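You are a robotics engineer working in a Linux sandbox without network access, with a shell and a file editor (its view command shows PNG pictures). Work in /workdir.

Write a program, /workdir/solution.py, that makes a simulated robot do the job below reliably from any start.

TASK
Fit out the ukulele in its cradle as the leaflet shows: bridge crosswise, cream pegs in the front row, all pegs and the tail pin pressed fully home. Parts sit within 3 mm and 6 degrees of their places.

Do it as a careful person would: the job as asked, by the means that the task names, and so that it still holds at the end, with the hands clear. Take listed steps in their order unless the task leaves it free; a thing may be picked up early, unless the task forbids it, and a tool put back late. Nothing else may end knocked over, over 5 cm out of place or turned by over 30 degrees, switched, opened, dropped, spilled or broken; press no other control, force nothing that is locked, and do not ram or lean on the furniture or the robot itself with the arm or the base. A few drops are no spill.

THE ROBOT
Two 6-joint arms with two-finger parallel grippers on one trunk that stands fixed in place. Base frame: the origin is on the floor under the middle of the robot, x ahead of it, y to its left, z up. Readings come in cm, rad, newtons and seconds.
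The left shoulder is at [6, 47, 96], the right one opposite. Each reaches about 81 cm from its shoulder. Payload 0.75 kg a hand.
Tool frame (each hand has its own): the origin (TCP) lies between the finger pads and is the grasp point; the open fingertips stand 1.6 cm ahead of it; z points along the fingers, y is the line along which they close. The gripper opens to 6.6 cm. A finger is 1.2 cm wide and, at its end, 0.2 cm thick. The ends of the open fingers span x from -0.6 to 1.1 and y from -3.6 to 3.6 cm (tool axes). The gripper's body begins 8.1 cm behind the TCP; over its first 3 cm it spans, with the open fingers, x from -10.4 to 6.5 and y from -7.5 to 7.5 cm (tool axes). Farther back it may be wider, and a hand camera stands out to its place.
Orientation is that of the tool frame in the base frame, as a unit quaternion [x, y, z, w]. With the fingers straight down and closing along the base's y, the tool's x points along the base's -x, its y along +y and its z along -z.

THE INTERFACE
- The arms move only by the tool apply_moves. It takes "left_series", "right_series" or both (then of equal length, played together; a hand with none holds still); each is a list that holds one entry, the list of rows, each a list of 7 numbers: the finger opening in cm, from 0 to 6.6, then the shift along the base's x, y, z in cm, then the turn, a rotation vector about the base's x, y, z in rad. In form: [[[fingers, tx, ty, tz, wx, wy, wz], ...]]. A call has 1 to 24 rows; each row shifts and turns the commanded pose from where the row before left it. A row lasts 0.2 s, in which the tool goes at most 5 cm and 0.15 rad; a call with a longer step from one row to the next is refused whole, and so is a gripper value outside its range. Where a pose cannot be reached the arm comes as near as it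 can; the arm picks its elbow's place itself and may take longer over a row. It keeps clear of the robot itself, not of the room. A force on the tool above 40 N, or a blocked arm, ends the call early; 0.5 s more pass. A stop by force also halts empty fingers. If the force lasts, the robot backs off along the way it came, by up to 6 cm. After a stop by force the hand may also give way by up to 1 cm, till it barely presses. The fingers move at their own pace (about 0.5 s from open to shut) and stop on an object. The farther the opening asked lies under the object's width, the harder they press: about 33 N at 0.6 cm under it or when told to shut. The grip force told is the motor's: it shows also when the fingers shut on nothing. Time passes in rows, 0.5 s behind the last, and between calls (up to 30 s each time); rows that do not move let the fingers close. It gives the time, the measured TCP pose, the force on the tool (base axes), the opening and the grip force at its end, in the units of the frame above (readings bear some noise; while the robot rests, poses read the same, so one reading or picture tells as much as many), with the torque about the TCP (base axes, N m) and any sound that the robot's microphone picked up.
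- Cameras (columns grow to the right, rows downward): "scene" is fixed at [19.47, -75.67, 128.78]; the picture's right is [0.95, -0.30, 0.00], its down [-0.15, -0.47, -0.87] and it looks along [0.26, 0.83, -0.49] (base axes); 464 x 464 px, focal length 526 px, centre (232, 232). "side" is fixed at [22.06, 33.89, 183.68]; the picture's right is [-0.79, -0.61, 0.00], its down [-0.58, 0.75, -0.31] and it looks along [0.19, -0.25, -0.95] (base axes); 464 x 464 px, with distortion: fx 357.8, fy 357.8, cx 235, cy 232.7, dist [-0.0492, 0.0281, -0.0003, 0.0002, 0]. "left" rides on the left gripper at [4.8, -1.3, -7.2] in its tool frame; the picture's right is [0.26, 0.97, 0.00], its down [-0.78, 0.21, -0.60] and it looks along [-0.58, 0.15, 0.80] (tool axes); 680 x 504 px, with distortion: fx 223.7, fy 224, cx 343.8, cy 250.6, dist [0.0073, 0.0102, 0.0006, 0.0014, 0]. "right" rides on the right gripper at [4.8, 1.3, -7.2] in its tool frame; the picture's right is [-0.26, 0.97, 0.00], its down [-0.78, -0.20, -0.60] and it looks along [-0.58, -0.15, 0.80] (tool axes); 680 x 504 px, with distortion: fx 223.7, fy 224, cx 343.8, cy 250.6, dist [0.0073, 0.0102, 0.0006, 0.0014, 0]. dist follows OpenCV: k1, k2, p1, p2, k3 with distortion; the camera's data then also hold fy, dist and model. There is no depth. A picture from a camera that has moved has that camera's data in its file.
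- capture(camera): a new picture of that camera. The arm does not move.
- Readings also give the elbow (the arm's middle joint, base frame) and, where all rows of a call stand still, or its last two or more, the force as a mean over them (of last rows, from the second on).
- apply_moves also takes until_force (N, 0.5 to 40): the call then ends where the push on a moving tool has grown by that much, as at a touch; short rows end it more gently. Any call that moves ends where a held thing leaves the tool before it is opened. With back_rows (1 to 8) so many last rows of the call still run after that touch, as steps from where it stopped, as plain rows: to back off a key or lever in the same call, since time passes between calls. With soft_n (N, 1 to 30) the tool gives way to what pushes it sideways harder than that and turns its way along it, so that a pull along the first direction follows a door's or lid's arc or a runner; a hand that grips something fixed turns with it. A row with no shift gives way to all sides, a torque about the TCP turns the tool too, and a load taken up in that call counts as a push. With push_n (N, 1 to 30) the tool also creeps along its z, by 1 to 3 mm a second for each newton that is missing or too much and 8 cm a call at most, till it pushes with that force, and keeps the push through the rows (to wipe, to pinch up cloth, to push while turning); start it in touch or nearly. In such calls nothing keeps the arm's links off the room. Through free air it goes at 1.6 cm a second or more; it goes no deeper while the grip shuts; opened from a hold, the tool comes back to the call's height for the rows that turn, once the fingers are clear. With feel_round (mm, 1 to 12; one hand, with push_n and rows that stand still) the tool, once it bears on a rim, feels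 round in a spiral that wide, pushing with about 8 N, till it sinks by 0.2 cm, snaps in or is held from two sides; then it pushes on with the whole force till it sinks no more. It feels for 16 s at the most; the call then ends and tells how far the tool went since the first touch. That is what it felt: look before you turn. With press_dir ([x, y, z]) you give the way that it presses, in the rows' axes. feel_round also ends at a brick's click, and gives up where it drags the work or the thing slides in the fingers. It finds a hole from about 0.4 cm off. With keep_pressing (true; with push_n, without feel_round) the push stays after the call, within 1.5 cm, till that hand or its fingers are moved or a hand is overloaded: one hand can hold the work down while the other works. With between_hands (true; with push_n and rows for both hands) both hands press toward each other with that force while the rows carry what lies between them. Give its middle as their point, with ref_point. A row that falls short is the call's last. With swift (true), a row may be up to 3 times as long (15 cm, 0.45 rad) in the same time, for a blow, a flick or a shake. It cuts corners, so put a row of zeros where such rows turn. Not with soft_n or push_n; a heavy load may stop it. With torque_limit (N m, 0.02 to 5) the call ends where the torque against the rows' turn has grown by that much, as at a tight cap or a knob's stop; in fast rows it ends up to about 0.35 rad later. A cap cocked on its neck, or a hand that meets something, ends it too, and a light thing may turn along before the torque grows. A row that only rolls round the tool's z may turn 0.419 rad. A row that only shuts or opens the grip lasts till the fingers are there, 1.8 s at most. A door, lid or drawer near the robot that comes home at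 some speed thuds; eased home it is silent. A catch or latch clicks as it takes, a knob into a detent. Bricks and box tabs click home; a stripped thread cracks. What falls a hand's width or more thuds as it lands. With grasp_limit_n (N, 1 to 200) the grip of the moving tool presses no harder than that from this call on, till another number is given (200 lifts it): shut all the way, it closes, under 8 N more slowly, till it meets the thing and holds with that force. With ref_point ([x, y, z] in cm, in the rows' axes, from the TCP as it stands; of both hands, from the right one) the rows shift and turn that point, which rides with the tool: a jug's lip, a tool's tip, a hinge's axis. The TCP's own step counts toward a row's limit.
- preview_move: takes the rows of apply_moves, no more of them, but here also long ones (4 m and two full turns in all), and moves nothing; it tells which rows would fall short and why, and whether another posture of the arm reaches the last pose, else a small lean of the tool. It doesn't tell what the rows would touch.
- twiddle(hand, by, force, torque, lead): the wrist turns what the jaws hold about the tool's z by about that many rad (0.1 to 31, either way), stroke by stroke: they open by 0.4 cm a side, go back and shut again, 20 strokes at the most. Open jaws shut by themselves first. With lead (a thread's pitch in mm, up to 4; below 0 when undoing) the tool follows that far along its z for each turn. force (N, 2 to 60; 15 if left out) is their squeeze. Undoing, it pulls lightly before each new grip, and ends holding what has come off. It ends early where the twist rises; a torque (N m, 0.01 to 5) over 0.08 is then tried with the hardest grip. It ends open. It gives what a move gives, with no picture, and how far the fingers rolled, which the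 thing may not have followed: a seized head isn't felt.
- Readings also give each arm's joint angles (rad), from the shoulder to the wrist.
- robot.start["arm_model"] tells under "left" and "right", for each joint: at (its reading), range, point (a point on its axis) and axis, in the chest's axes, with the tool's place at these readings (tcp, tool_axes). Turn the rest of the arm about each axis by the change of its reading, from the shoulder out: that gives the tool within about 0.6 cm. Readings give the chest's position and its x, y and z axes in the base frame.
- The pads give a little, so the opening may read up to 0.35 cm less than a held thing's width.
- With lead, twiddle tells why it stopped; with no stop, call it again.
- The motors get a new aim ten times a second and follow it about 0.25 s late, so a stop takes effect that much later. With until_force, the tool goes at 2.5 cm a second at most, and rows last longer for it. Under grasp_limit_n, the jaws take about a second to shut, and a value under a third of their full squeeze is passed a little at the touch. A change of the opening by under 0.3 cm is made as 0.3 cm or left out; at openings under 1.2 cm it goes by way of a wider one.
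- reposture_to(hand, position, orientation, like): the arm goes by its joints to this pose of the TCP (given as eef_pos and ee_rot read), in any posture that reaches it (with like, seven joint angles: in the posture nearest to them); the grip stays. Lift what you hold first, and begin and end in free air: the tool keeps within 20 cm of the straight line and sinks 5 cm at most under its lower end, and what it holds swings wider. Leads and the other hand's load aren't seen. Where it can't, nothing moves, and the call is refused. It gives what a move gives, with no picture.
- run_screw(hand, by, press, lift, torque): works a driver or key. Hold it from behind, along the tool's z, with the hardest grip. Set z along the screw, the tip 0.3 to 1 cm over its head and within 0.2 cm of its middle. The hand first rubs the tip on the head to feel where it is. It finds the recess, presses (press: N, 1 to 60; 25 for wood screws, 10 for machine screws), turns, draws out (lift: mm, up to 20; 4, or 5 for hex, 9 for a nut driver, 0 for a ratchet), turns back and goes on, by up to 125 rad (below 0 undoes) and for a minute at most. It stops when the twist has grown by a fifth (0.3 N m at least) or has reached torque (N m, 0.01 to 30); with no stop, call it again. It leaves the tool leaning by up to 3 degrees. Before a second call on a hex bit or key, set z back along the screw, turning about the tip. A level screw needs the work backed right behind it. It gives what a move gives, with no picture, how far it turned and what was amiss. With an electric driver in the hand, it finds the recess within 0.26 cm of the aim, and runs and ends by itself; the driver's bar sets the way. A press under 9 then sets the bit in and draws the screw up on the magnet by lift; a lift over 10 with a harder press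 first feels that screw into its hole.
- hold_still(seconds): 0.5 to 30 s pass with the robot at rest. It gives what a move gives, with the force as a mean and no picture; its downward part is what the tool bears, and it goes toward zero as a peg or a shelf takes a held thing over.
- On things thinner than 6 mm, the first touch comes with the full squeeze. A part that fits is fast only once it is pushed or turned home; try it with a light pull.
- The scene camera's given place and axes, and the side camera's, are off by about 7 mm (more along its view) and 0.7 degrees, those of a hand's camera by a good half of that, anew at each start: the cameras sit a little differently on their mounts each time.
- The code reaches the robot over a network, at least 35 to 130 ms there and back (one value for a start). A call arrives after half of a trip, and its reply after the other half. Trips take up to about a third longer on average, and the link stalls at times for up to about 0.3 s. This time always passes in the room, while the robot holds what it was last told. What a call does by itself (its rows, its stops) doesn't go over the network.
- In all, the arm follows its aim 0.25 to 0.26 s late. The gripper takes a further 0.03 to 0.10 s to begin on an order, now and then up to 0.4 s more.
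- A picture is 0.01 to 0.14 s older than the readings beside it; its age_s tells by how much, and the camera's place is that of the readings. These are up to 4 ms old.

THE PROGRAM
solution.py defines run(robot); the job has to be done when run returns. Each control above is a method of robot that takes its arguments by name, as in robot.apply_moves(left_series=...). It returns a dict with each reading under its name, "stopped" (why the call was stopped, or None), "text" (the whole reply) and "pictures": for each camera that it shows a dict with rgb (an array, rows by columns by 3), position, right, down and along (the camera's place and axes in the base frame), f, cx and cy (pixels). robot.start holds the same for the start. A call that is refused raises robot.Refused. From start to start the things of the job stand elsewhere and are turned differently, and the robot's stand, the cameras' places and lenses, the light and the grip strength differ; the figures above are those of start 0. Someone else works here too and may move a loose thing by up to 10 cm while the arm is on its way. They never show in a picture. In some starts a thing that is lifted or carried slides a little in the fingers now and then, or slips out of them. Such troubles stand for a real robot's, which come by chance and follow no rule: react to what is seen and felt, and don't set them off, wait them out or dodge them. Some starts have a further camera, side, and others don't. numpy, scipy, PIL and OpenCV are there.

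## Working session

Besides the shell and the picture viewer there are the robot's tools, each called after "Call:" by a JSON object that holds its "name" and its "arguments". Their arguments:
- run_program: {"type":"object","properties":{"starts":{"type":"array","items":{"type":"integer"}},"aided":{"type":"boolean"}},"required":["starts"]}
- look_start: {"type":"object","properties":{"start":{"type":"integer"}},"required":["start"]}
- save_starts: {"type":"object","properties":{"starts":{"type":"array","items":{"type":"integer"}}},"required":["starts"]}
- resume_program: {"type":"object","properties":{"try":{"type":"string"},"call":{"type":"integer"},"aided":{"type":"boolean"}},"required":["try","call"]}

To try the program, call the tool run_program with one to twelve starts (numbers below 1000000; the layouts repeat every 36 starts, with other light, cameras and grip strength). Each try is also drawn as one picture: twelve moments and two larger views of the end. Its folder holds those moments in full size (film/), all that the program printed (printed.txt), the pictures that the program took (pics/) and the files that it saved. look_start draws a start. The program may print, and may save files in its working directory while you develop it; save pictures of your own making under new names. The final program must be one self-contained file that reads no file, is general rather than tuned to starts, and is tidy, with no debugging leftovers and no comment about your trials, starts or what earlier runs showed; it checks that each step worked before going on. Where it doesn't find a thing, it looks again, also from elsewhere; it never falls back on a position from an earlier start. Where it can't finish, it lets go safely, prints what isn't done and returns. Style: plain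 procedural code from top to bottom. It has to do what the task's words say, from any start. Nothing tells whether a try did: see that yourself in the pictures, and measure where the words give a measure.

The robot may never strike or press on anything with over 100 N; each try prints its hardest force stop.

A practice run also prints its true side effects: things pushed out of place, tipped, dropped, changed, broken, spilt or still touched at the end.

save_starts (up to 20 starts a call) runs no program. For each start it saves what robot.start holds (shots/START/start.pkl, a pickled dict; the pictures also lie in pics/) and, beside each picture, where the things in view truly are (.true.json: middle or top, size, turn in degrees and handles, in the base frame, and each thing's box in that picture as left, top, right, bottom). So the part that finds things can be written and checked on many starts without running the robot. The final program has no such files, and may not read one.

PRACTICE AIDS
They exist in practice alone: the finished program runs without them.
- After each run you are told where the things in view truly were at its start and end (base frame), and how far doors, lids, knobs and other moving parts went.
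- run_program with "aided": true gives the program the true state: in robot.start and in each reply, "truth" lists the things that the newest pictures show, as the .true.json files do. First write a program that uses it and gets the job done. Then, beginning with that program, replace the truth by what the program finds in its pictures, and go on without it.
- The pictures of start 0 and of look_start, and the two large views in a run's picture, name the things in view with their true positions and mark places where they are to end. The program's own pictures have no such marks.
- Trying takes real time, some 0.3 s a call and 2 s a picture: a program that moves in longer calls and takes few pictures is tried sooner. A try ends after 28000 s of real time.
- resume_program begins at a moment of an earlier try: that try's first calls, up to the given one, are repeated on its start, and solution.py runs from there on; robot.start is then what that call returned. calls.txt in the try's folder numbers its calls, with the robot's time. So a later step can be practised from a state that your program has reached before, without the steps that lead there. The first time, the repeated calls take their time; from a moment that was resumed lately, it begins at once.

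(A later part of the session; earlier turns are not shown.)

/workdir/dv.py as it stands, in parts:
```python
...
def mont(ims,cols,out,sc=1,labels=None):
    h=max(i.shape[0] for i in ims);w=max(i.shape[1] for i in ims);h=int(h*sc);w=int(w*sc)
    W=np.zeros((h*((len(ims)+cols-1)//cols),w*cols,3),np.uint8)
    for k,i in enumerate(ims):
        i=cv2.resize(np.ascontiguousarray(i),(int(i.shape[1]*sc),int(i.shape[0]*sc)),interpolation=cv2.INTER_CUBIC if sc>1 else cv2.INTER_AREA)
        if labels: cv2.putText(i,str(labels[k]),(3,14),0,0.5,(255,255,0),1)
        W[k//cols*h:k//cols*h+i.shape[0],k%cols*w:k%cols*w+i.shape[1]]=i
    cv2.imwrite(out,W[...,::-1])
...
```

```bash
cd /workdir; cat src/30_vision.py; cat eng.py dv.py explib.py
```

```text
# ---------------------------------------------------------------- fitting shapes to pictures


def read_picture(picture):
    rgb = picture["rgb"].astype(np.float32)
    log = np.log(rgb[::4, ::4] + 6).reshape(-1, 3)
    green = (2 * log[:, 1] - log[:, 0] - log[:, 2] > 0.25) & (log[:, 1] > log[:, 0] + 0.03) & (log[:, 1] > 3.9)
    table = np.median(log[green], axis=0) if green.mean() > 0.01 else np.log([105.0, 125.0, 96.0])
    return dict(rgb=rgb, table=table.astype(np.float32), maps={}, dist=np.array(picture.get("dist", np.zeros(5)), float),
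                focal=np.array([picture["f"], picture.get("fy", picture["f"])]),
                centre=np.array([picture["cx"], picture["cy"]]) - 0.5)


def to_pixels(view, flat):
    """Pixels of points given on the plane one unit ahead of the camera."""
    k1, k2, p1, p2, _ = view["dist"]
    x, y = np.clip(flat[..., 0], -4, 4), np.clip(flat[..., 1], -4, 4)
    r2 = x * x + y * y
    gain = 1 + k1 * r2 + k2 * r2 * r2
    bent = np.stack([x * gain + 2 * p1 * x * y + p2 * (r2 + 2 * x * x), y * gain + p1 * (r2 + 2 * y * y) + 2 * p2 * x * y], -1)
    return bent * view["focal"] + view["centre"]


def from_pixels(view, pixels):
    flat = (np.asarray(pixels, float) - view["centre"]) / view["focal"]
    for _ in range(12):
        flat = flat + 0.8 * (pixels - to_pixels(view, flat)) / view["focal"]
    return np.concatenate([flat, np.ones(flat.shape[:-1] + (1,))], -1)


def flatten(points):
    return points[..., :2] / np.maximum(points[..., 2:], 0.3)


def project(view, points):
    return to_pixels(view, flatten(carry(inv(view["pose"]), points)))


def in_frame(view, pixels, margin=3):
    height, width = view["rgb"].shape[:2]
    return ((pixels >= margin) & (pixels <= [width - 1 - margin, height - 1 - margin])).all(-1)


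def lookup(image, pixels, border=cv2.BORDER_REPLICATE):
    return cv2.remap(image, pixels.astype(np.float32), None, cv2.INTER_LINEAR, borderMode=border)


def hues(view, rgb):
    log = np.log(np.maximum(rgb, 0) + 6) - view["table"]
    return np.stack([log[..., 0] - log[..., 1], log[..., 2] - log[..., 1], log[..., 1]], -1)


def likeness(hue, box):
    excess = np.maximum(np.maximum(box[..., 0] - hue, hue - box[..., 1]), 0) / PAINT_SOFT
    return np.exp(-0.5 * (excess * excess).sum(-1))


def paint_map(view, paint, blur=0):
    maps = view["maps"]
    if "hue" not in maps:
        maps["hue"] = hues(view, cv2.GaussianBlur(view["rgb"], (0, 0), 0.7))
    if (paint, blur) not in maps:
        maps[paint, blur] = (cv2.GaussianBlur(paint_map(view, paint), (0, 0), blur) if blur
                             else likeness(maps["hue"], PAINT_BOX[paint]))
    return maps[paint, blur]


def cast(rays, pieces, own=None):
    """Depth and paint of what rays from the camera meet first. Pieces are (solid, its pose in the camera's frame)."""
    depth, paint = np.full(len(rays), np.inf), np.full(len(rays), PAINT["any"])
    directions = unit(rays)
    for k, (piece, T) in enumerate(pieces):
        middle = carry(T, piece["middle"])
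        far = np.linalg.norm(middle)
        near = directions @ middle > (np.sqrt(far ** 2 - piece["radius"] ** 2) if far > piece["radius"] else -far)
        if own is not None:
            near &= own != k
        if not near.any():
            continue
        normals = piece["planes"][:, :3] @ T[:3, :3].T
        offsets = piece["planes"][:, 3] - normals @ T[:3, 3]
        rate = rays[near] @ normals.T
        rate[np.abs(rate) < 1e-9] = 1e-9
        t = -offsets / rate
        enter, leave = np.where(rate < 0, t, 0).max(1), np.where(rate > 0, t, np.inf).min(1)
        hit = (enter < leave) & (enter < depth[near])
        rows = np.flatnonzero(near)[hit]
        depth[rows], paint[rows] = enter[hit], piece["paint"]
    return depth, paint


def pieces_of(view, placed):
    to_camera = inv(view["pose"])
    return [(piece, to_camera @ T) for form, T in placed for piece in form["solids"]]


def edge_samples(view, placed, others=(), step=3.0, margin=2.0):
    """Points along the edges of the placed shapes that the camera sees past each other and the other shapes."""
    rows, count = [np.zeros((0, 10))], 0
    for form, T in placed:
        C = inv(view["pose"]) @ T
        m = form["marks"]
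        a, b = carry(C, m[:, :3]), carry(C, m[:, 3:6])
        wall_seen = (np.cross(b - a, C[:3, 2]) * a).sum(1) < 0
        keep = (unit(a) @ C[:3, 2] < -0.12) & ((m[:, 9] == 0) | ((m[:, 9] > 0) == wall_seen))
        rows.append(np.c_[b, a, m[:, 6:9], np.full(len(m), -1)][keep])
        for piece in form["solids"]:
            points = carry(C, piece["points"])
            if piece["weight"] and points[:, 2].min() > 0.5:
                rim = points[cv2.convexHull(flatten(points).astype(np.float32) * 200, returnPoints=False)[:, 0]]
                rest = np.tile([piece["paint"], PAINT["any"], piece["weight"], count], (len(rim), 1))
                rows.append(np.c_[rim, np.roll(rim, -1, 0), rest])
            count += 1
    rows = np.vstack(rows)
    rows = rows[(rows[:, 2] > 0.5) & (rows[:, 5] > 0.5)]
    ends = to_pixels(view, flatten(rows[:, :6].reshape(-1, 2, 3)))
    lengths = np.minimum(np.linalg.norm(ends[:, 1] - ends[:, 0], axis=1), 900)
    total = np.cumsum(lengths)
    places = np.arange(step / 2, total[-1], step) if len(rows) else np.zeros(0)
    k = np.searchsorted(total, places)
    share = 1 - (total[k] - places) / np.maximum(lengths[k], 1e-9)
    rows = rows[k]
    share = share * rows[:, 2] / (share * rows[:, 2] + (1 - share) * rows[:, 5])
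    points = rows[:, :3] + share[:, None] * (rows[:, 3:6] - rows[:, :3])
    flat = flatten(points)
    pixels = to_pixels(view, flat)
    along = unit(to_pixels(view, flatten(points + 1e-3 * unit(rows[:, 3:6] - rows[:, :3]))) - pixels)
    outward = np.c_[along[:, 1], -along[:, 0]]
    keep = in_frame(view, pixels)
    rows, points, flat, pixels, outward = (v[keep] for v in (rows, points, flat, pixels, outward))
    inside, outside, own = rows[:, 6].astype(int), rows[:, 7].astype(int), rows[:, 9].astype(int)
    pieces = pieces_of(view, [*placed, *others])
    keep = np.ones(len(rows), bool)
    for side in (-1, 1):
        depth, paint = cast(np.c_[flat + side * margin * outward / view["focal"], np.ones(len(flat))], pieces, own)
        keep &= depth > points[:, 2] - np.where(own < 0, 0.25 + 0.035 * points[:, 2], 0.1)
    keep &= (own < 0) | (paint != inside)
    found = dict(points=carry(view["pose"], points), pixels=pixels, outward=outward, inside=inside, outside=outside, weight=rows[:, 8])
    return {name: values[keep] for name, values in found.items()}


def pixel_rates(view, points, pivot):
    """How the pixels of points move as their body is twisted about the pivot."""
    base = project(view, points)
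    rates = np.stack([(project(view, points + 0.01 * e) - base) / 0.01 for e in np.eye(3)], -1)
    return np.concatenate([rates, -rates @ skew(points - pivot)], -1)


def find_edges(view, samples, reach):
    """For each sample: how far outward its edge lies in the picture, and how well that edge matches its paints."""
    pixels, outward = samples["pixels"], samples["outward"]
    steps = np.arange(-2 * (reach + 2), 2 * (reach + 2) + 1) / 2
    line = pixels[:, None] + steps[:, None] * outward[:, None]
    along = (outward[:, ::-1] * [1, -1])[:, None]
    profile = sum(lookup(view["rgb"], line + s * along) for s in (-0.8, 0, 0.8)) / 3
    hue = hues(view, profile)
    inner, outer = hue[:, :-8], hue[:, 8:]
    box_in, box_out = PAINT_BOX[samples["inside"]][:, None], PAINT_BOX[samples["outside"]][:, None]
    match = np.where((samples["outside"] == PAINT["any"])[:, None], 1 - 0.7 * likeness(outer, box_in), likeness(outer, box_out))
    match = match * likeness(inner, box_in)
    contrast = profile[:, 8:] - profile[:, :-8]
    slope = ((profile[:, 5:-3] - profile[:, 3:-5]) * unit(contrast)).sum(-1)
    level = profile[:, 4:-4].mean(-1) + 25
    quality = match * np.clip(slope / level / 0.12 - 0.25, 0, 1)
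    peak = (slope[:, 1:-1] >= slope[:, :-2]) & (slope[:, 1:-1] > slope[:, 2:])
    offsets = steps[5:-5]
    worth = peak * quality[:, 1:-1] * np.sqrt(np.maximum(slope[:, 1:-1], 0)) * np.exp(-(offsets / reach) ** 2)
    k, n = worth.argmax(1), np.arange(len(pixels))
    a, b, c = slope[n, k], slope[n, k + 1], slope[n, k + 2]
    fine = np.clip(0.25 * (a - c) / np.minimum(a - 2 * b + c, -1e-6), -0.25, 0.25)
    return offsets[k] + fine, quality[n, k + 1] * peak[n, k]


def sift(view, form, T, cov, others, blurs):
    """The pose within the covariance at which the shape's paints best lie on those of the picture."""
    dice = np.random.default_rng(0)
    start, root = T, np.linalg.cholesky(cov)
    mean, scatter = np.zeros(6), np.eye(6)
    for blur in blurs:
        T = twisted(start, root @ mean)
        s = edge_samples(view, [(form, T)], others, step=max(2.0, blur), margin=1.0)
        if len(s["pixels"]) < 8:
            return T
        thin = slice(None, None, 1 + len(s["pixels"]) // 260)
        s = {name: values[thin] for name, values in s.items()}
        rates = pixel_rates(view, s["points"], T[:3, 3]) @ root
        free = s["outside"] == PAINT["any"]
        centre = mean
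        for _ in range(3):
            tries = np.r_[[mean], dice.multivariate_normal(mean, scatter, 500)]
            pixels = s["pixels"] + np.einsum("nij,kj->kni", rates, tries - centre)
            score = np.zeros(pixels.shape[:2])
            for paint in np.unique(s["inside"]):
                rows, image = s["inside"] == paint, paint_map(view, paint, blur)
                span = (blur + 0.7) * s["outward"][rows]
                score[:, rows] = lookup(image, pixels[:, rows] - span) - lookup(image, pixels[:, rows] + span)
            for paint in np.unique(s["outside"][~free]):
                rows, image = s["outside"] == paint, paint_map(view, paint, blur)
                span = (blur + 0.7) * s["outward"][rows]
                score[:, rows] = (score[:, rows] + lookup(image, pixels[:, rows] + span) - lookup(image, pixels[:, rows] - span)) / 2
            total = (score * in_frame(view, pixels, 0)).mean(1) - 0.004 * (tries ** 2).sum(1)
            best = tries[np.argsort(-total)[:25]]
            mean, scatter = best[:6].mean(0), 0.85 * np.cov(best.T) + 0.2 * scatter
    return twisted(start, root @ mean)


def fit(view, form, T, cov, others=(), blurs=(), reaches=(5, 3, 2), start=None):
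    """Fits a shape that is expected at T, within cov. Gives its pose, that pose's covariance,
    the share of its visible edges that were found, and their number."""
    expected, prior = T, np.linalg.inv(cov)
    T = T if start is None else start
    if blurs:
        T = sift(view, form, T, cov, others, blurs)
    for reach in reaches:
        s = edge_samples(view, [(form, T)], others, step=2.5)
        if len(s["pixels"]) < 8:
            return dict(pose=expected, cov=cov, share=0.0, count=0)
        offsets, quality = find_edges(view, s, reach)
        rates = np.einsum("ni,nij->nj", s["outward"], pixel_rates(view, s["points"], T[:3, 3]))
        gone, twist = twist_to(expected, T), np.zeros(6)
        for scale in np.geomspace(0.6 * reach, 0.22 * reach + 0.1, 6):
            weight = 1.5 * quality * s["weight"] / (1 + ((offsets - rates @ twist) / scale) ** 2) ** 2
            information = prior + (rates.T * weight) @ rates
            twist = np.linalg.solve(information, (rates.T * weight) @ offsets - prior @ gone)
        T = twisted(T, twist)
    good = (quality > 0.25) & (np.abs(offsets - rates @ twist) < 1.0)
    return dict(pose=T, cov=np.linalg.inv(information), share=np.average(good, weights=s["weight"]), count=int(good.sum()))


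import sys,glob,time; sys.path.insert(0,'/workdir')
for _f in sorted(glob.glob('/workdir/src/[0-3]*.py')): exec(compile(open(_f).read(),_f,'exec'))
from dv import *
np.set_printoptions(precision=3,suppress=True,linewidth=170)
def vw(p):
    v=read_picture(p); R,t=camof(p); u,_,w=np.linalg.svd(R); v['pose']=pose(t,u@w); return v
def draw(v,placed,others=(),sc=2,reach=2,im=None,gamma=1):
    if im is None: im=cv2.resize((255*(v['rgb']/255)**gamma).astype(np.uint8),None,fx=sc,fy=sc,interpolation=cv2.INTER_CUBIC)
    s=edge_samples(v,placed,others,step=max(1.2,5/sc))
    if len(s['pixels']):
        o,q=find_edges(v,s,reach)
        for p,oo,qq in zip(s['pixels'],o,q):
            c=(0,255,255) if qq>0.25 and abs(oo)<1 else (255,0,255)
            cv2.circle(im,tuple(int(x) for x in np.round(((p+0.5)*sc-0.5)*16)),10,c,-1,cv2.LINE_AA,4)
    return im
def cropat(v,im,P,r,sc,size=400):
    c=(project(v,np.array(P,float))*sc).astype(int); R=int(r*sc); c=np.clip(c,0,[im.shape[1],im.shape[0]])
    im=np.pad(im,((R,R),(R,R),(0,0))); return cv2.resize(im[c[1]:c[1]+2*R,c[0]:c[0]+2*R][::-1,::-1],(size,size),interpolation=cv2.INTER_AREA)
def ortho2(v,xr,yr,z,s,T=np.eye(4)):
    ys=np.arange(yr[1],yr[0],-1/s); xs=np.arange(xr[1],xr[0],-1/s)
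    Y,X=np.meshgrid(ys,xs); P=carry(T,np.stack([X,Y,0*X+z],-1)); uv=project(v,P).astype(np.float32)
    uv[carry(inv(v['pose']),P)[...,2]<0.5]=-9
    return cv2.remap(v['rgb'],uv,None,cv2.INTER_CUBIC).clip(0,255).astype(np.uint8)
from scipy.spatial import cKDTree
def ba(build,P,free,items,reaches=(4,3,2,2),psig=0.5,say=True,eps=0.02):
    """items: list of dict(view, T, cov, others, [tie]); build(P)->shape (or build(P,item)). Refines P and each T."""
    P=dict(P); P0=dict(P); n=len(free)
    for it in items: it.setdefault('T0',it['T'].copy())
    for reach in reaches:
        H=np.eye(n)/psig**2; g=np.array([(P0[k]-P[k])/psig**2 for k in free]); keep=[]; res=[]
        bb=(lambda P,it:build(P,it)) if build.__code__.co_argcount==2 else None
        if not bb: base=build(P); pert=[build({**P,k:P[k]+eps}) for k in free]
        for it in items:
            v=it['view'];T=it['T']
            if bb: base=bb(P,it); pert=[bb({**P,k:P[k]+eps},it) for k in free]
            s=edge_samples(v,[(base,T)],it.get('others',()),step=2)
            if len(s['pixels'])<8: keep.append(None); continue
            o,q=find_edges(v,s,reach); J=np.einsum('ni,nij->nj',s['outward'],pixel_rates(v,s['points'],T[:3,3]))
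            K=np.zeros((len(o),n))
            for j,f in enumerate(pert):
                s2=edge_samples(v,[(f,T)],(),step=0.5,margin=0.5)
                dd,ii=cKDTree(np.c_[s2['pixels'],3*s2['outward']]).query(np.c_[s['pixels'],3*s['outward']])
                K[:,j]=np.where(dd<2.5,((s2['pixels'][ii]-s['pixels'])*s2['outward'][ii]).sum(1)/eps,0)
            keep.append((J,K,o,q*s['weight'],np.linalg.inv(it['cov']),twist_to(it['T0'],T)))
        dp=np.zeros(n); dts=[np.zeros(6) for _ in items]
        for sc in np.geomspace(0.6*reach,0.25*reach,6):
            Hh=H.copy();gg=g.copy();tmp=[];res=[]
            for kk,dt in zip(keep,dts):
                if kk is None: tmp.append(None); continue
                J,K,o,w0,pr,gone=kk; r=o-J@dt-K@dp; w=w0/(1+(r/sc)**2)**2; res.append(r[w0>0.1])
                A=(J.T*w)@J+pr;B=(J.T*w)@K;a=(J.T*w)@o-pr@gone;Ai=np.linalg.inv(A)
                Hh+=(K.T*w)@K-B.T@Ai@B;gg+=(K.T*w)@o-B.T@Ai@a;tmp.append((Ai,B,a))
            dp=np.linalg.solve(Hh,gg); dts=[np.zeros(6) if t is None else t[0]@(t[2]-t[1]@dp) for t in tmp]
        for k,x in zip(free,dp): P[k]+=x
        for it,dt in zip(items,dts): it['T']=twisted(it['T'],dt)
        if say: print('reach',reach,'mad',np.median(abs(np.concatenate(res))).round(3),len(np.concatenate(res)))
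    sd=np.sqrt(np.diag(np.linalg.inv(Hh)))
    print(', '.join(f'{k}={P[k]:.3f}({s:.3f})' for k,s in zip(free,sd)))
    return P
import pickle,sys,numpy as np,cv2
def mont(ims,cols,out,sc=1,labels=None):
    h=max(i.shape[0] for i in ims);w=max(i.shape[1] for i in ims);h=int(h*sc);w=int(w*sc)
    W=np.zeros((h*((len(ims)+cols-1)//cols),w*cols,3),np.uint8)
    for k,i in enumerate(ims):
        i=cv2.resize(np.ascontiguousarray(i),(int(i.shape[1]*sc),int(i.shape[0]*sc)),interpolation=cv2.INTER_CUBIC if sc>1 else cv2.INTER_AREA)
        if labels: cv2.putText(i,str(labels[k]),(3,14),0,0.5,(255,255,0),1)
        W[k//cols*h:k//cols*h+i.shape[0],k%cols*w:k%cols*w+i.shape[1]]=i
    cv2.imwrite(out,W[...,::-1])
from scipy.spatial.transform import Rotation as Rot
def camof(p):
    return np.array([p['right'],p['down'],p['along']]).T.copy(), np.array(p['position'],float)
def proj(p,R,t,X):
    c=(X-t)@R; z=np.maximum(c[...,2],1e-3); x=c[...,0]/z; y=c[...,1]/z
    k1,k2,p1,p2,k3=p.get('dist',[0]*5); r2=np.minimum(x*x+y*y,9); f=1+k1*r2+k2*r2*r2
    return np.stack([p['f']*(x*f+2*p1*x*y+p2*(r2+2*x*x))+p['cx'], p.get('fy',p['f'])*(y*f+p1*(r2+2*y*y)+2*p2*x*y)+p['cy']],-1)
def ortho(p,R,t,xr,yr,z,s,off=0.0):
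    # picture: right = -y, up = +x
    ys=np.arange(yr[1],yr[0],-1/s); xs=np.arange(xr[1],xr[0],-1/s)
    Y,X=np.meshgrid(ys,xs); P=np.stack([X,Y,0*X+z],-1); uv=proj(p,R,t,P).astype(np.float32)-off
    return cv2.remap(p['rgb'],uv[...,0],uv[...,1],cv2.INTER_CUBIC)
def grid(im,xr,yr,s,step=5):
    im=im.copy()
    for y in range(int(np.ceil(yr[0])),int(yr[1])+1):
        u=int(round((yr[1]-y)*s))
        if y%step==0: cv2.line(im,(u,0),(u,14),(255,255,255),1); cv2.putText(im,str(y),(u+2,24),0,0.4,(255,255,255),1)
        else: cv2.line(im,(u,0),(u,6),(255,255,255),1)
    for x in range(int(np.ceil(xr[0])),int(xr[1])+1):
        v=int(round((xr[1]-x)*s))
        if x%step==0: cv2.line(im,(0,v),(14,v),(255,255,255),1); cv2.putText(im,str(x),(16,v+4),0,0.4,(255,255,255),1)
        else: cv2.line(im,(0,v),(6,v),(255,255,255),1)
    return im
import numpy as np, time, pickle
from scipy.spatial.transform import Rotation as Rot
DOWN = Rot.from_quat([0,1,0,0])
def ori(yaw,tilt,roll=0):
    return Rot.from_euler('z',yaw,degrees=True)*Rot.from_euler('x',roll,degrees=True)*Rot.from_euler('y',-tilt,degrees=True)*DOWN
class X:
    def __init__(s,robot):
        s.robot=robot; s.r=robot.start; s.log=[]; s.pics={}
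        s.cmd={h:[np.array(robot.start[h+'_eef_pos']),Rot.from_quat(robot.start[h+'_ee_rot'])] for h in('left','right')}
        s.w={'left':6.6,'right':6.6}
    def goto(s,h,p,R,w=None,v=4.0,wait=0,nmin=1,say=False,**kw):
        if w is not None: s.w[h]=w
        w=s.w[h];cmd=s.cmd
        p=np.array(p,float)
        d=p-cmd[h][0]; rv=(R*cmd[h][1].inv()).as_rotvec()
        n=max(nmin,int(np.ceil(max(np.linalg.norm(d)/v,np.linalg.norm(rv)/0.14))))
        rows=[[w,*(d/n),*(rv/n)]]*n+[[w,0,0,0,0,0,0]]*wait
        for i in range(0,len(rows),24):
            r=s.robot.apply_moves(**{h+'_series':[rows[i:i+24]]},**kw)
        cmd[h]=[p,R]
        e=np.array(r[h+'_eef_pos'])-p
        if say or np.linalg.norm(e)>2.5 or r['stopped']: print(h,r['time'],'cmd',p,'err',np.round(e,2),r[h+'_contact_force'],r[h+'_width'],r['stopped'] or '')
        s.log.append((h,p,R.as_quat(),{k:v for k,v in r.items() if k not in('pictures','truth')}))
        s.r=r
        return r
    def snap(s,h,name):
        r=s.robot.capture(camera=h)
        s.pics[name]=dict(pic=r['pictures'][h],hand=h,read={k:v for k,v in s.r.items() if k not in('pictures','truth')},cmd=(s.cmd.get(h) or [0])[0],truth=r.get('truth'))
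    def save(s):
        pickle.dump(dict(log=s.log,pics=s.pics,model=s.robot.start.get('arm_model')),open('data.pkl','wb'))
```

```bash
cd /workdir; cat m3.py; echo ------; cat m4.py; echo -----; cat m5.py; echo ----; cat e1.py; ls v; cat shots/15/*scene*.true.json 2>/dev/null | head -50; ls shots/15 shots/15/*
```

```text
exec(open('/workdir/eng.py').read())
d=pickle.load(open('/workdir/runs/006_start15/data.pkl','rb'))['pics']; _,cams=pickle.load(open('/tmp/cams2.pkl','rb'))
half=np.array([(1.3,10.45),(2.9,10.2),(4.3,9.5),(5.6,8.4),(6.7,7.0),(7.5,5.4),(8.1,3.4),(8.35,1.2),(8.2,-1),(7.7,-3),(6.8,-5.4),(5.6,-8),(4.9,-10.3),(4.2,-12.2),(3.2,-14.6),(2.4,-16.6),(2.15,-18),(2.05,-25),(1.95,-31.9),(2.6,-33.2),(3.55,-34.7),(3.8,-37),(3.9,-41),(3.85,-44.6),(3.4,-45.8),(2.6,-46.6),(1.4,-46.95)])
tan=unit(np.gradient(half,axis=0)); nor=np.c_[-tan[:,1],tan[:,0]]
P=dict(r0=5.47,r1=6.59,tw=4.18,tail=8.3,tr=.42,my=-8.5,mx=2.7,mr=1.45,sy=-31.8,sw=.86,sl=3.66,h0=-35.5,hd=3.0,hx=2.3,hr=.43,rr=5.08,zb=-2.6,d1=-14.6,d2=-27.6,dr=.27,dt=.17,dh=.8,dm=.45,ri=4.3,zi=-.4)
P.update({f'o{i}':0. for i in range(len(half))})
def hh(p): return half+nor*np.array([p[f'o{i}'] for i in range(len(half))])[:,None]
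def uke(p):
    h=hh(p); out=np.r_[h[::-1],h*[-1,1]]
    e=[marks(out,-.1,'orange','table',.3,-1),marks(out,p['zb'],'orange','any',.1,1)]
    for k in range(36):
        a=(10*k+np.array([-p['tw'],0,p['tw']]))*DEG; r=np.array([p['r0'],p['r1'],p['r0']])
        e.append(marks(np.c_[r*np.cos(a),r*np.sin(a)],0,'ink','orange',closed=False))
    e.append(marks(circle(p['tr'],0,p['tail'],16),0,'ink','orange'))
    for s in(-1,1):
        for k in range(4): e.append(marks(circle(p['hr'],s*p['hx'],p['h0']-k*p['hd'],16),0,'ink','orange'))
        e.append(marks(circle(p['mr'],s*p['mx'],p['my']),0,'any','orange',.5,-1))
    e.append(marks(oblong(p['sl'],p['sw'],0,p['sy']),0,'ink','orange',.5))
    e.append(marks(circle(p['rr'],n=48),0,'any','orange',.3,-1))
    e.append(marks(circle(p['ri'],n=48),p['zi'],'ink','orange',.1,-1))
    so=[lathe([(p['dr'],0),(p['dr'],p['dm']),(p['dt'],p['dh'])],'cream',1,0,p[k]) for k in('d1','d2')]
    return shape(so,e)
if __name__=='__main__':
    U=pose([51,-15.7+18.25,78]); items=[]
    for k,C in cams.items():
        v=vw(d[k]['pic']); C=C.copy(); C[:3,3]=U[:3,3]+(C[:3,3]-U[:3,3])*1.025; v['pose']=C; items.append(dict(view=v,T=U.copy(),cov=spread(2,5),k=k))
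    P=ba(uke,P,[k for k in P if k not in('h0','r0','tw')],items,reaches=(6,4,3,2,2),psig=.25)
    print(np.round(hh(P),2).tolist())
    cams={it['k']:U@inv(it['T'])@it['view']['pose'] for it in items}; pickle.dump((P,cams),open('/tmp/cams3.pkl','wb'))
    f=uke(P);ims=[]
    for it in items:
        if it['k'] in('l01','r28','r32','l08'): ims.append(draw(it['view'],[(f,it['T'])],sc=2)[::-1,::-1][400:])
    mont(ims,1,'/workdir/v/m.png',0.8)
------
exec(open('/workdir/eng.py').read())
d=pickle.load(open('/workdir/runs/006_start15/data.pkl','rb'))['pics']; _,cams=pickle.load(open('/tmp/cams3.pkl','rb'))
V={}
for k in d:
    v=vw(d[k]['pic'])
    if k in cams: v['pose']=shifted(cams[k],[0,0,-.2])
    else:
        tw=np.r_[[0,-.45,-.3],np.array([-4.5,1,3.6])*DEG] if k[0]=='l' else np.r_[0,0,0,np.array([1,1.3,-3.3])*DEG]
        v['pose']=twisted(v['pose'],tw)
    V[k]=v
def run(build,P,free,ks,T,r,size=330,cols=5,gamma=1,blurs=(6,3,1.5),centre=(0,0,0),**kw):
    items=[]
    for k in ks:
        v=V[k];cov=lever(spread(.6,2),T[:3,3]-v['pose'][:3,3])+spread(.1,1)
        f=fit(v,build(P),T,cov,blurs=blurs); items.append(dict(view=v,T=f['pose'],T0=T,cov=cov,k=k))
    P=ba(build,P,free,items,say=False,**kw)
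    f=build(P); ims=[]
    for it in items:
        v=it['view']; dist=np.linalg.norm(it['T'][:3,3]-v['pose'][:3,3])
        ims.append(cropat(v,draw(v,[(f,it['T'])],sc=4,gamma=gamma),carry(it['T'],centre),r*224/dist,4,size))
    return P,ims,items
def peg(p,paint,x=0,y=0):
    return [lathe([(p['cr'],p['c0']),(p['cr'],p['c1']),(p['nr'],p['c2'])],paint,1,x,y),lathe([(p['nr'],p['c1']),(p['nr'],p['h0'])],paint,1,x,y),
            lathe([(p['hb'],p['h0']),(p['hr'],p['h1']),(p['hr'],p['h2']),(p['ht'],3.9)],paint,1,x,y)]
def pin(p,x=0,y=0):
    return [lathe([(p['pcr'],p['c0']),(p['pcr'],p['pc1'])],'brass',1,x,y),lathe([(p['pb'],p['p0']),(.9,p['p1']),(.9,p['p2']),(p['pt'],3.2)],'brass',1,x,y)]
def rack(p):
    so=[prism(oblong(p['W'],p['L'],p['X'],p['Y']),-.4,p['c0'],'wood')]
    for k in range(4): so+=peg(p,'cream',-2.75,10-5*k)+peg(p,'black',2.75,10-5*k)
    return shape(so+pin(p,0,-10))
def board(p):
    return shape([prism(circle(5,n=48),0,p['t'],'wood'),prism(oblong(p['w'],p['l']),p['t'],1.8,'brown')],[marks(oblong(p['sw'],p['sl']),1.8,'ink','any',.5)])
def block(p):
    return shape([prism(oblong(p['W'],p['L'],p['X'],p['Y']),-.5,p['t'],'wood'),prism(oblong(4.4,.4),p['t'],1.9,'cream')],[marks(oblong(p['sl'],p['sw'],0,p['sy']),p['t'],'any','wood')])
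if __name__=='__main__':
    P=dict(W=9,L=25,X=0,Y=0,c0=1.1,c1=1.3,c2=1.55,cr=.65,nr=.4,h0=2.1,h1=2.4,h2=3.5,hb=.55,hr=.78,ht=.55,pcr=.7,pc1=1.3,pb=.6,p0=1.5,p1=1.8,p2=2.8,pt=.55)
    P,i1,_=run(rack,P,list(P),['r36','r37','r38','r39','r41','l04'],pose([34.75,-45.5,74.4]),10,size=520,psig=.3,reaches=(8,6,4,3,2,2))
    mont(i1,3,'/workdir/v/m.png')
    P=dict(t=.6,w=1.6,l=5.6,sw=.45,sl=4.5)
    P,i2,_=run(board,P,list(P),['l09','l10','l11','l18','l00'],pose([48.1,33.4,74],turn([0,0,-132*DEG])),7,psig=.3)
    P=dict(W=6.5,L=9,X=0,Y=-2.5,t=.6,sl=3.7,sw=.9,sy=-5)
    P,i3,_=run(block,P,list(P),['l12','l13','l14','l15','l06'],pose([34,23.5,74.5]),7,psig=.5,reaches=(10,8,6,4,3,2,2),centre=(0,-2,0))
    mont(i2+i3,5,'/workdir/v/m2.png')
-----
__name__='x'
exec(open('/workdir/m4.py').read())
P=dict(W=6,L=10,X=0,Y=-3,t=.6,sl=3.7,sw=.9,sy=-6)
P,i3,_=run(block,P,list(P),['l12','l13','l14','l15','l06'],pose([34,23.5,74.5]),7,psig=.5,reaches=(8,6,4,3,2,2),centre=(0,-2,0))
def fret(p):
    o=np.array([(p['a'],10.2),(-p['a'],10.2),(-p['b'],-10.2),(p['b'],-10.2)])
    return shape([prism(o,0,p['t'],'brown')],[marks(circle(p['r'],0,p[k],12),p['t'],'ink','any') for k in('h1','h2')])
P=dict(a=2.1,b=1.9,t=.8,r=.33,h1=6.7,h2=-6.3)
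T=pose([37.9,-13.8,74.5],turn([0,13*DEG,0]))
P,i4,it=run(fret,P,list(P),['r33','r34','r35','r27','l03'],T,12,psig=.2,gamma=.7)
oo=[grid(ortho2(i['view'],(-3,3),(-11,11),P['t']+.05,75,i['T']),(-3,3),(-11,11),75,1) for i in it[:1]+it[3:4]]
mont(oo,1,'/workdir/v/m2.png')
def med(p):
    e=[]
    for k in range(6):
        a=np.arange(12)*np.pi/6; o=np.c_[p['c']+p['l']*np.cos(a),p['w']*np.sin(a)*(1+p['e']*np.cos(a))]
        e.append(marks(np.roll(o,-7,0)[:11]@turn([0,0,k*60*DEG])[:2,:2].T,1.4,'petal','any',1,closed=False))
    return shape([lathe([(1.4,0),(1.4,p['h']),(p['r'],1.4)],'teal',.5)],e)
P=dict(c=.68,l=.55,w=.22,e=0.,h=1.25,r=1.28)
P,i5,_=run(med,P,list(P),['l16','l17','r29','r30'],pose([35.5,0,74],turn([0,0,-25*DEG])),2.5,psig=.2,gamma=.7,centre=(0,0,.7))
def nut(p): return shape([prism(oblong(p['w'],3.6),0,p['h'],'black')])
P=dict(w=.8,h=1.8)
P,i6,_=run(nut,P,list(P),['l15','l16','l17','r30'],pose([32.1,5.4,74],turn([0,0,111*DEG])),3,psig=.2,gamma=.7,centre=(0,0,.9))
mont(i3+i4+i5+i6,5,'/workdir/v/m.png')
----
def run(robot):
    x=X(robot); k=[0]
    def view(h,p,yaw,tilt,w=None):
        x.goto(h,p,ori(yaw,tilt),w=w,wait=3); x.snap(h,f'{h[0]}{k[0]:02d}'); k[0]+=1
    x.goto('right',[38,-50,100],ori(0,0))
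    x.goto('left',[36,15,98],ori(-20,0))
    for p,yaw,tilt in [([50,12,92],0,0),([53,8,86],0,0),([53,8,90],-40,10),([52,1,88],-80,15),([52,-3,88],-60,25),([48,6,83],-30,10),([46,8,90],20,0),([50,-4,86],-90,30),([43,2,84],-20,20),
        ([49,33,82],0,0),([47,33,78.5],40,20),([49,32,79],-50,10),([35,23,81],0,0),([34,24,79],-50,30),([34,22,79],50,30),([35,3,79],-40,0),([33,4,78],0,30),([36,-3,82],-60,10)]:
        view('left',p,yaw,tilt)
    x.goto('left',[36,20,95],ori(-20,0))
    for w in [6.6,5,3.5,2,1,0]: view('left',[48,38,84],0,0,w)
    x.goto('left',[36,30,98],ori(0,0),w=6.6)
    for p,yaw,tilt in [([52,-35,90],0,0),([53,-37,84],0,0),([52,-36,83],40,15),([52,-28,85],70,10),([53,-22,87],20,10),([52,-14,88],60,20),([52,-10,88],90,25),([50,-40,83],-30,20),([49,-30,82],10,30),
        ([39,-16,82],0,0),([39,-14,83],70,10),([38,-20,80],90,20),([36,-43,86],0,0),([33,-40,81],0,25),([35,-52,81],-40,30),([34,-55,81],0,35),([37,-46,82],80,20)]:
        view('right',p,yaw,tilt)
    x.goto('right',[40,-50,92],ori(0,0))
    for w in [6.6,5,3.5,2,1,0]: view('right',[50,-58,82],0,0,w)
    x.goto('right',[45,-45,95],ori(0,0),w=6.6)
    x.save()
m.png
m2.png
m_a.png
m_b.png
s0_left.png
s0_scene.png
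s0_side.png
shots/15/start.pkl

shots/15:
pics
start.pkl

shots/15/pics:
000_left.json
000_left.png
000_left.true.json
000_right.json
000_right.png
000_right.true.json
000_scene.json
000_scene.png
000_scene.true.json
000_side.json
000_side.png
000_side.true.json
```

View /workdir/start0/pics/000_scene.png

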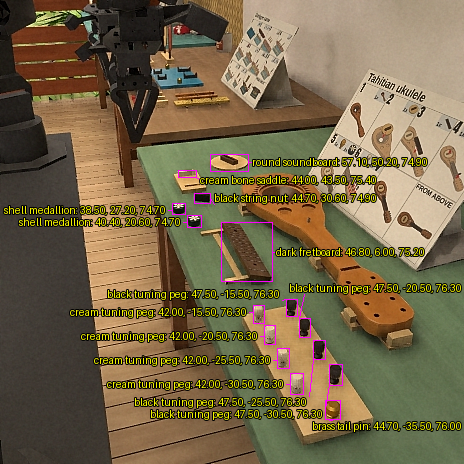

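```bash
cd /workdir; cat > t.py <<'E'
exec(open('/workdir/eng.py').read())
D=pickle.load(open('/workdir/runs/006_start15/data.pkl','rb')); d=D['pics']
ks=['l18','l19','l20','l21','l22','l23']
mont([d[k]['pic']['rgb'][::-1,::-1] for k in ks],3,'v/m.png',0.9,ks)
for k in ks+['r41','r42','r43','r44','r45','r46']: print(k,d[k]['read'][d[k]['hand']+'_width'])
E
python3 t.py; cat shots/15/pics/000_scene.true.json | python3 -c "
import json,sys
for t in json.load(sys.stdin): print(t)" 2>&1 | head -30
```

```text
l18 6.61
l19 5.0
l20 3.49
l21 2.0
l22 1.01
l23 0.0
r41 6.61
r42 5.0
r43 3.49
r44 2.0
r45 1.01
r46 0.0
time_s
things
```

View /workdir/v/m.png

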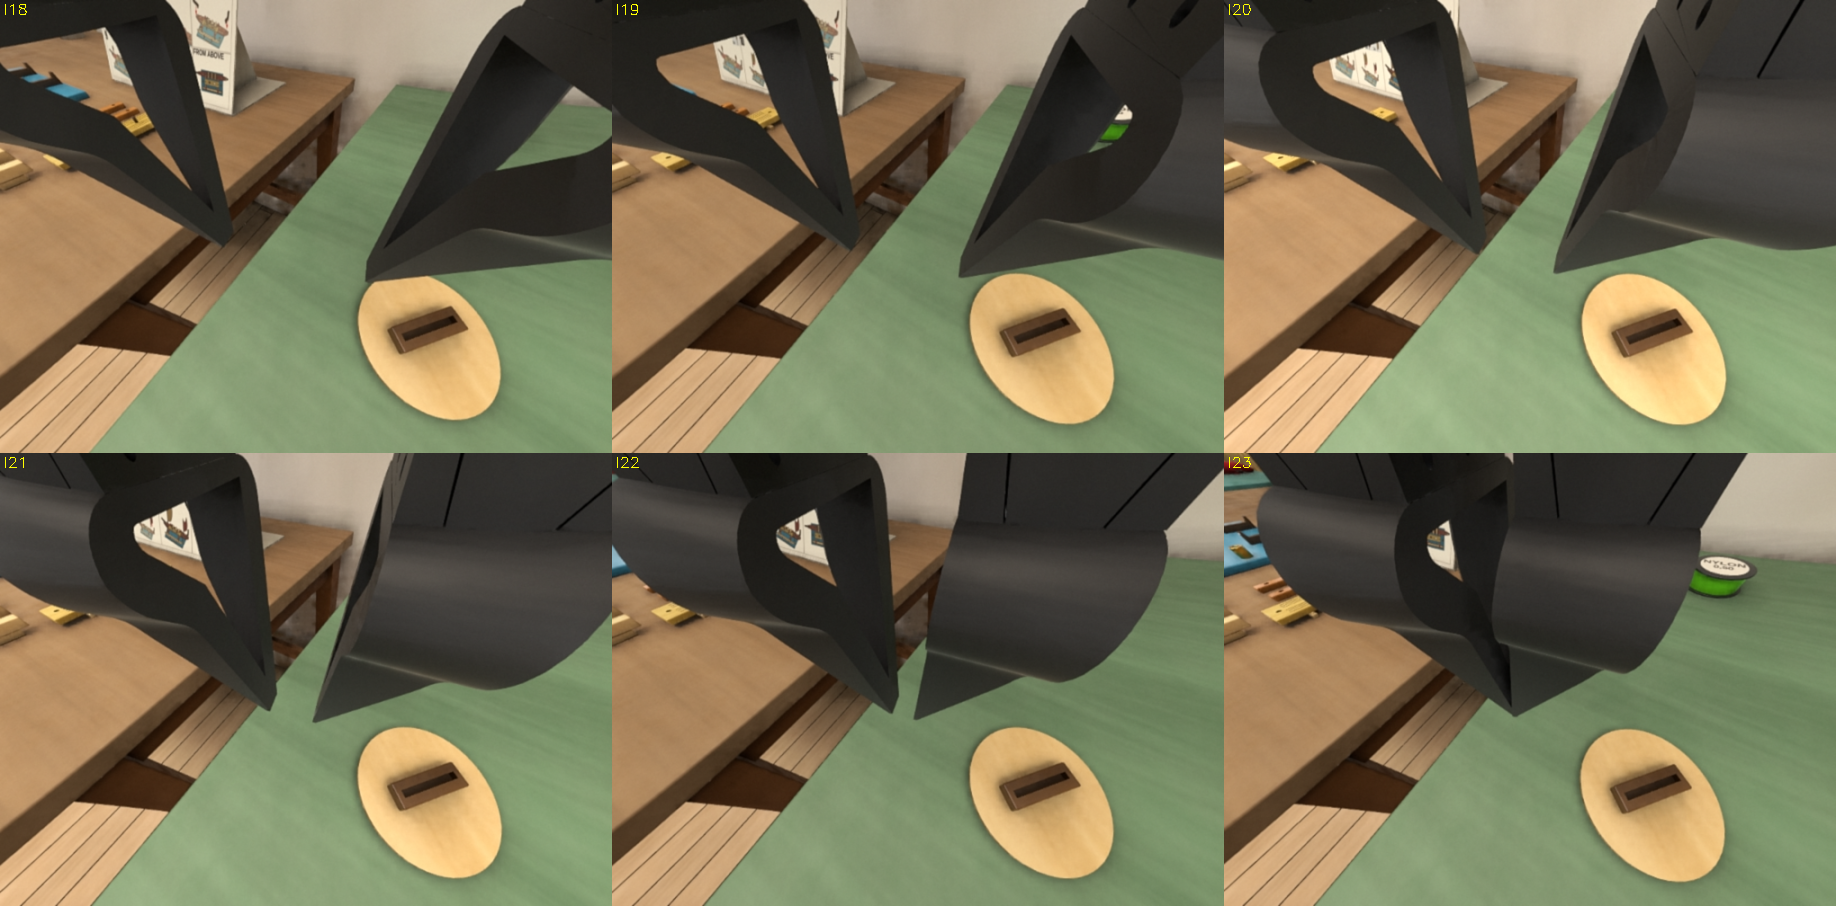

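```bash
cd /workdir; cat > t.py <<'E'
exec(open('/workdir/eng.py').read())
D=pickle.load(open('/workdir/runs/006_start15/data.pkl','rb')); d=D['pics']
ims=[]
for k in ['l18','l20','l22','r41','r43','r45']:
    im=d[k]['pic']['rgb']; im=(255*(im/255.)**0.5).astype(np.uint8)
    x0,x1,y0,y1=230,470,170,330
    c=cv2.resize(im[y0:y1,x0:x1],None,fx=4,fy=4,interpolation=cv2.INTER_CUBIC)
    for x in range(x0+10,x1,20): cv2.line(c,((x-x0)*4+2,0),((x-x0)*4+2,10),(255,0,0)); cv2.putText(c,str(x),((x-x0)*4-10,24),0,.4,(255,0,0))
    for y in range(y0+10,y1,20): cv2.line(c,(0,(y-y0)*4+2),(10,(y-y0)*4+2),(255,0,0)); cv2.putText(c,str(y),(12,(y-y0)*4+6),0,.4,(255,0,0))
    ims.append(c)
mont([ims[i] for i in (0,3,1,4,2,5)],2,'v/m.png',1)
E
python3 t.py
```

```text
(no output)
```

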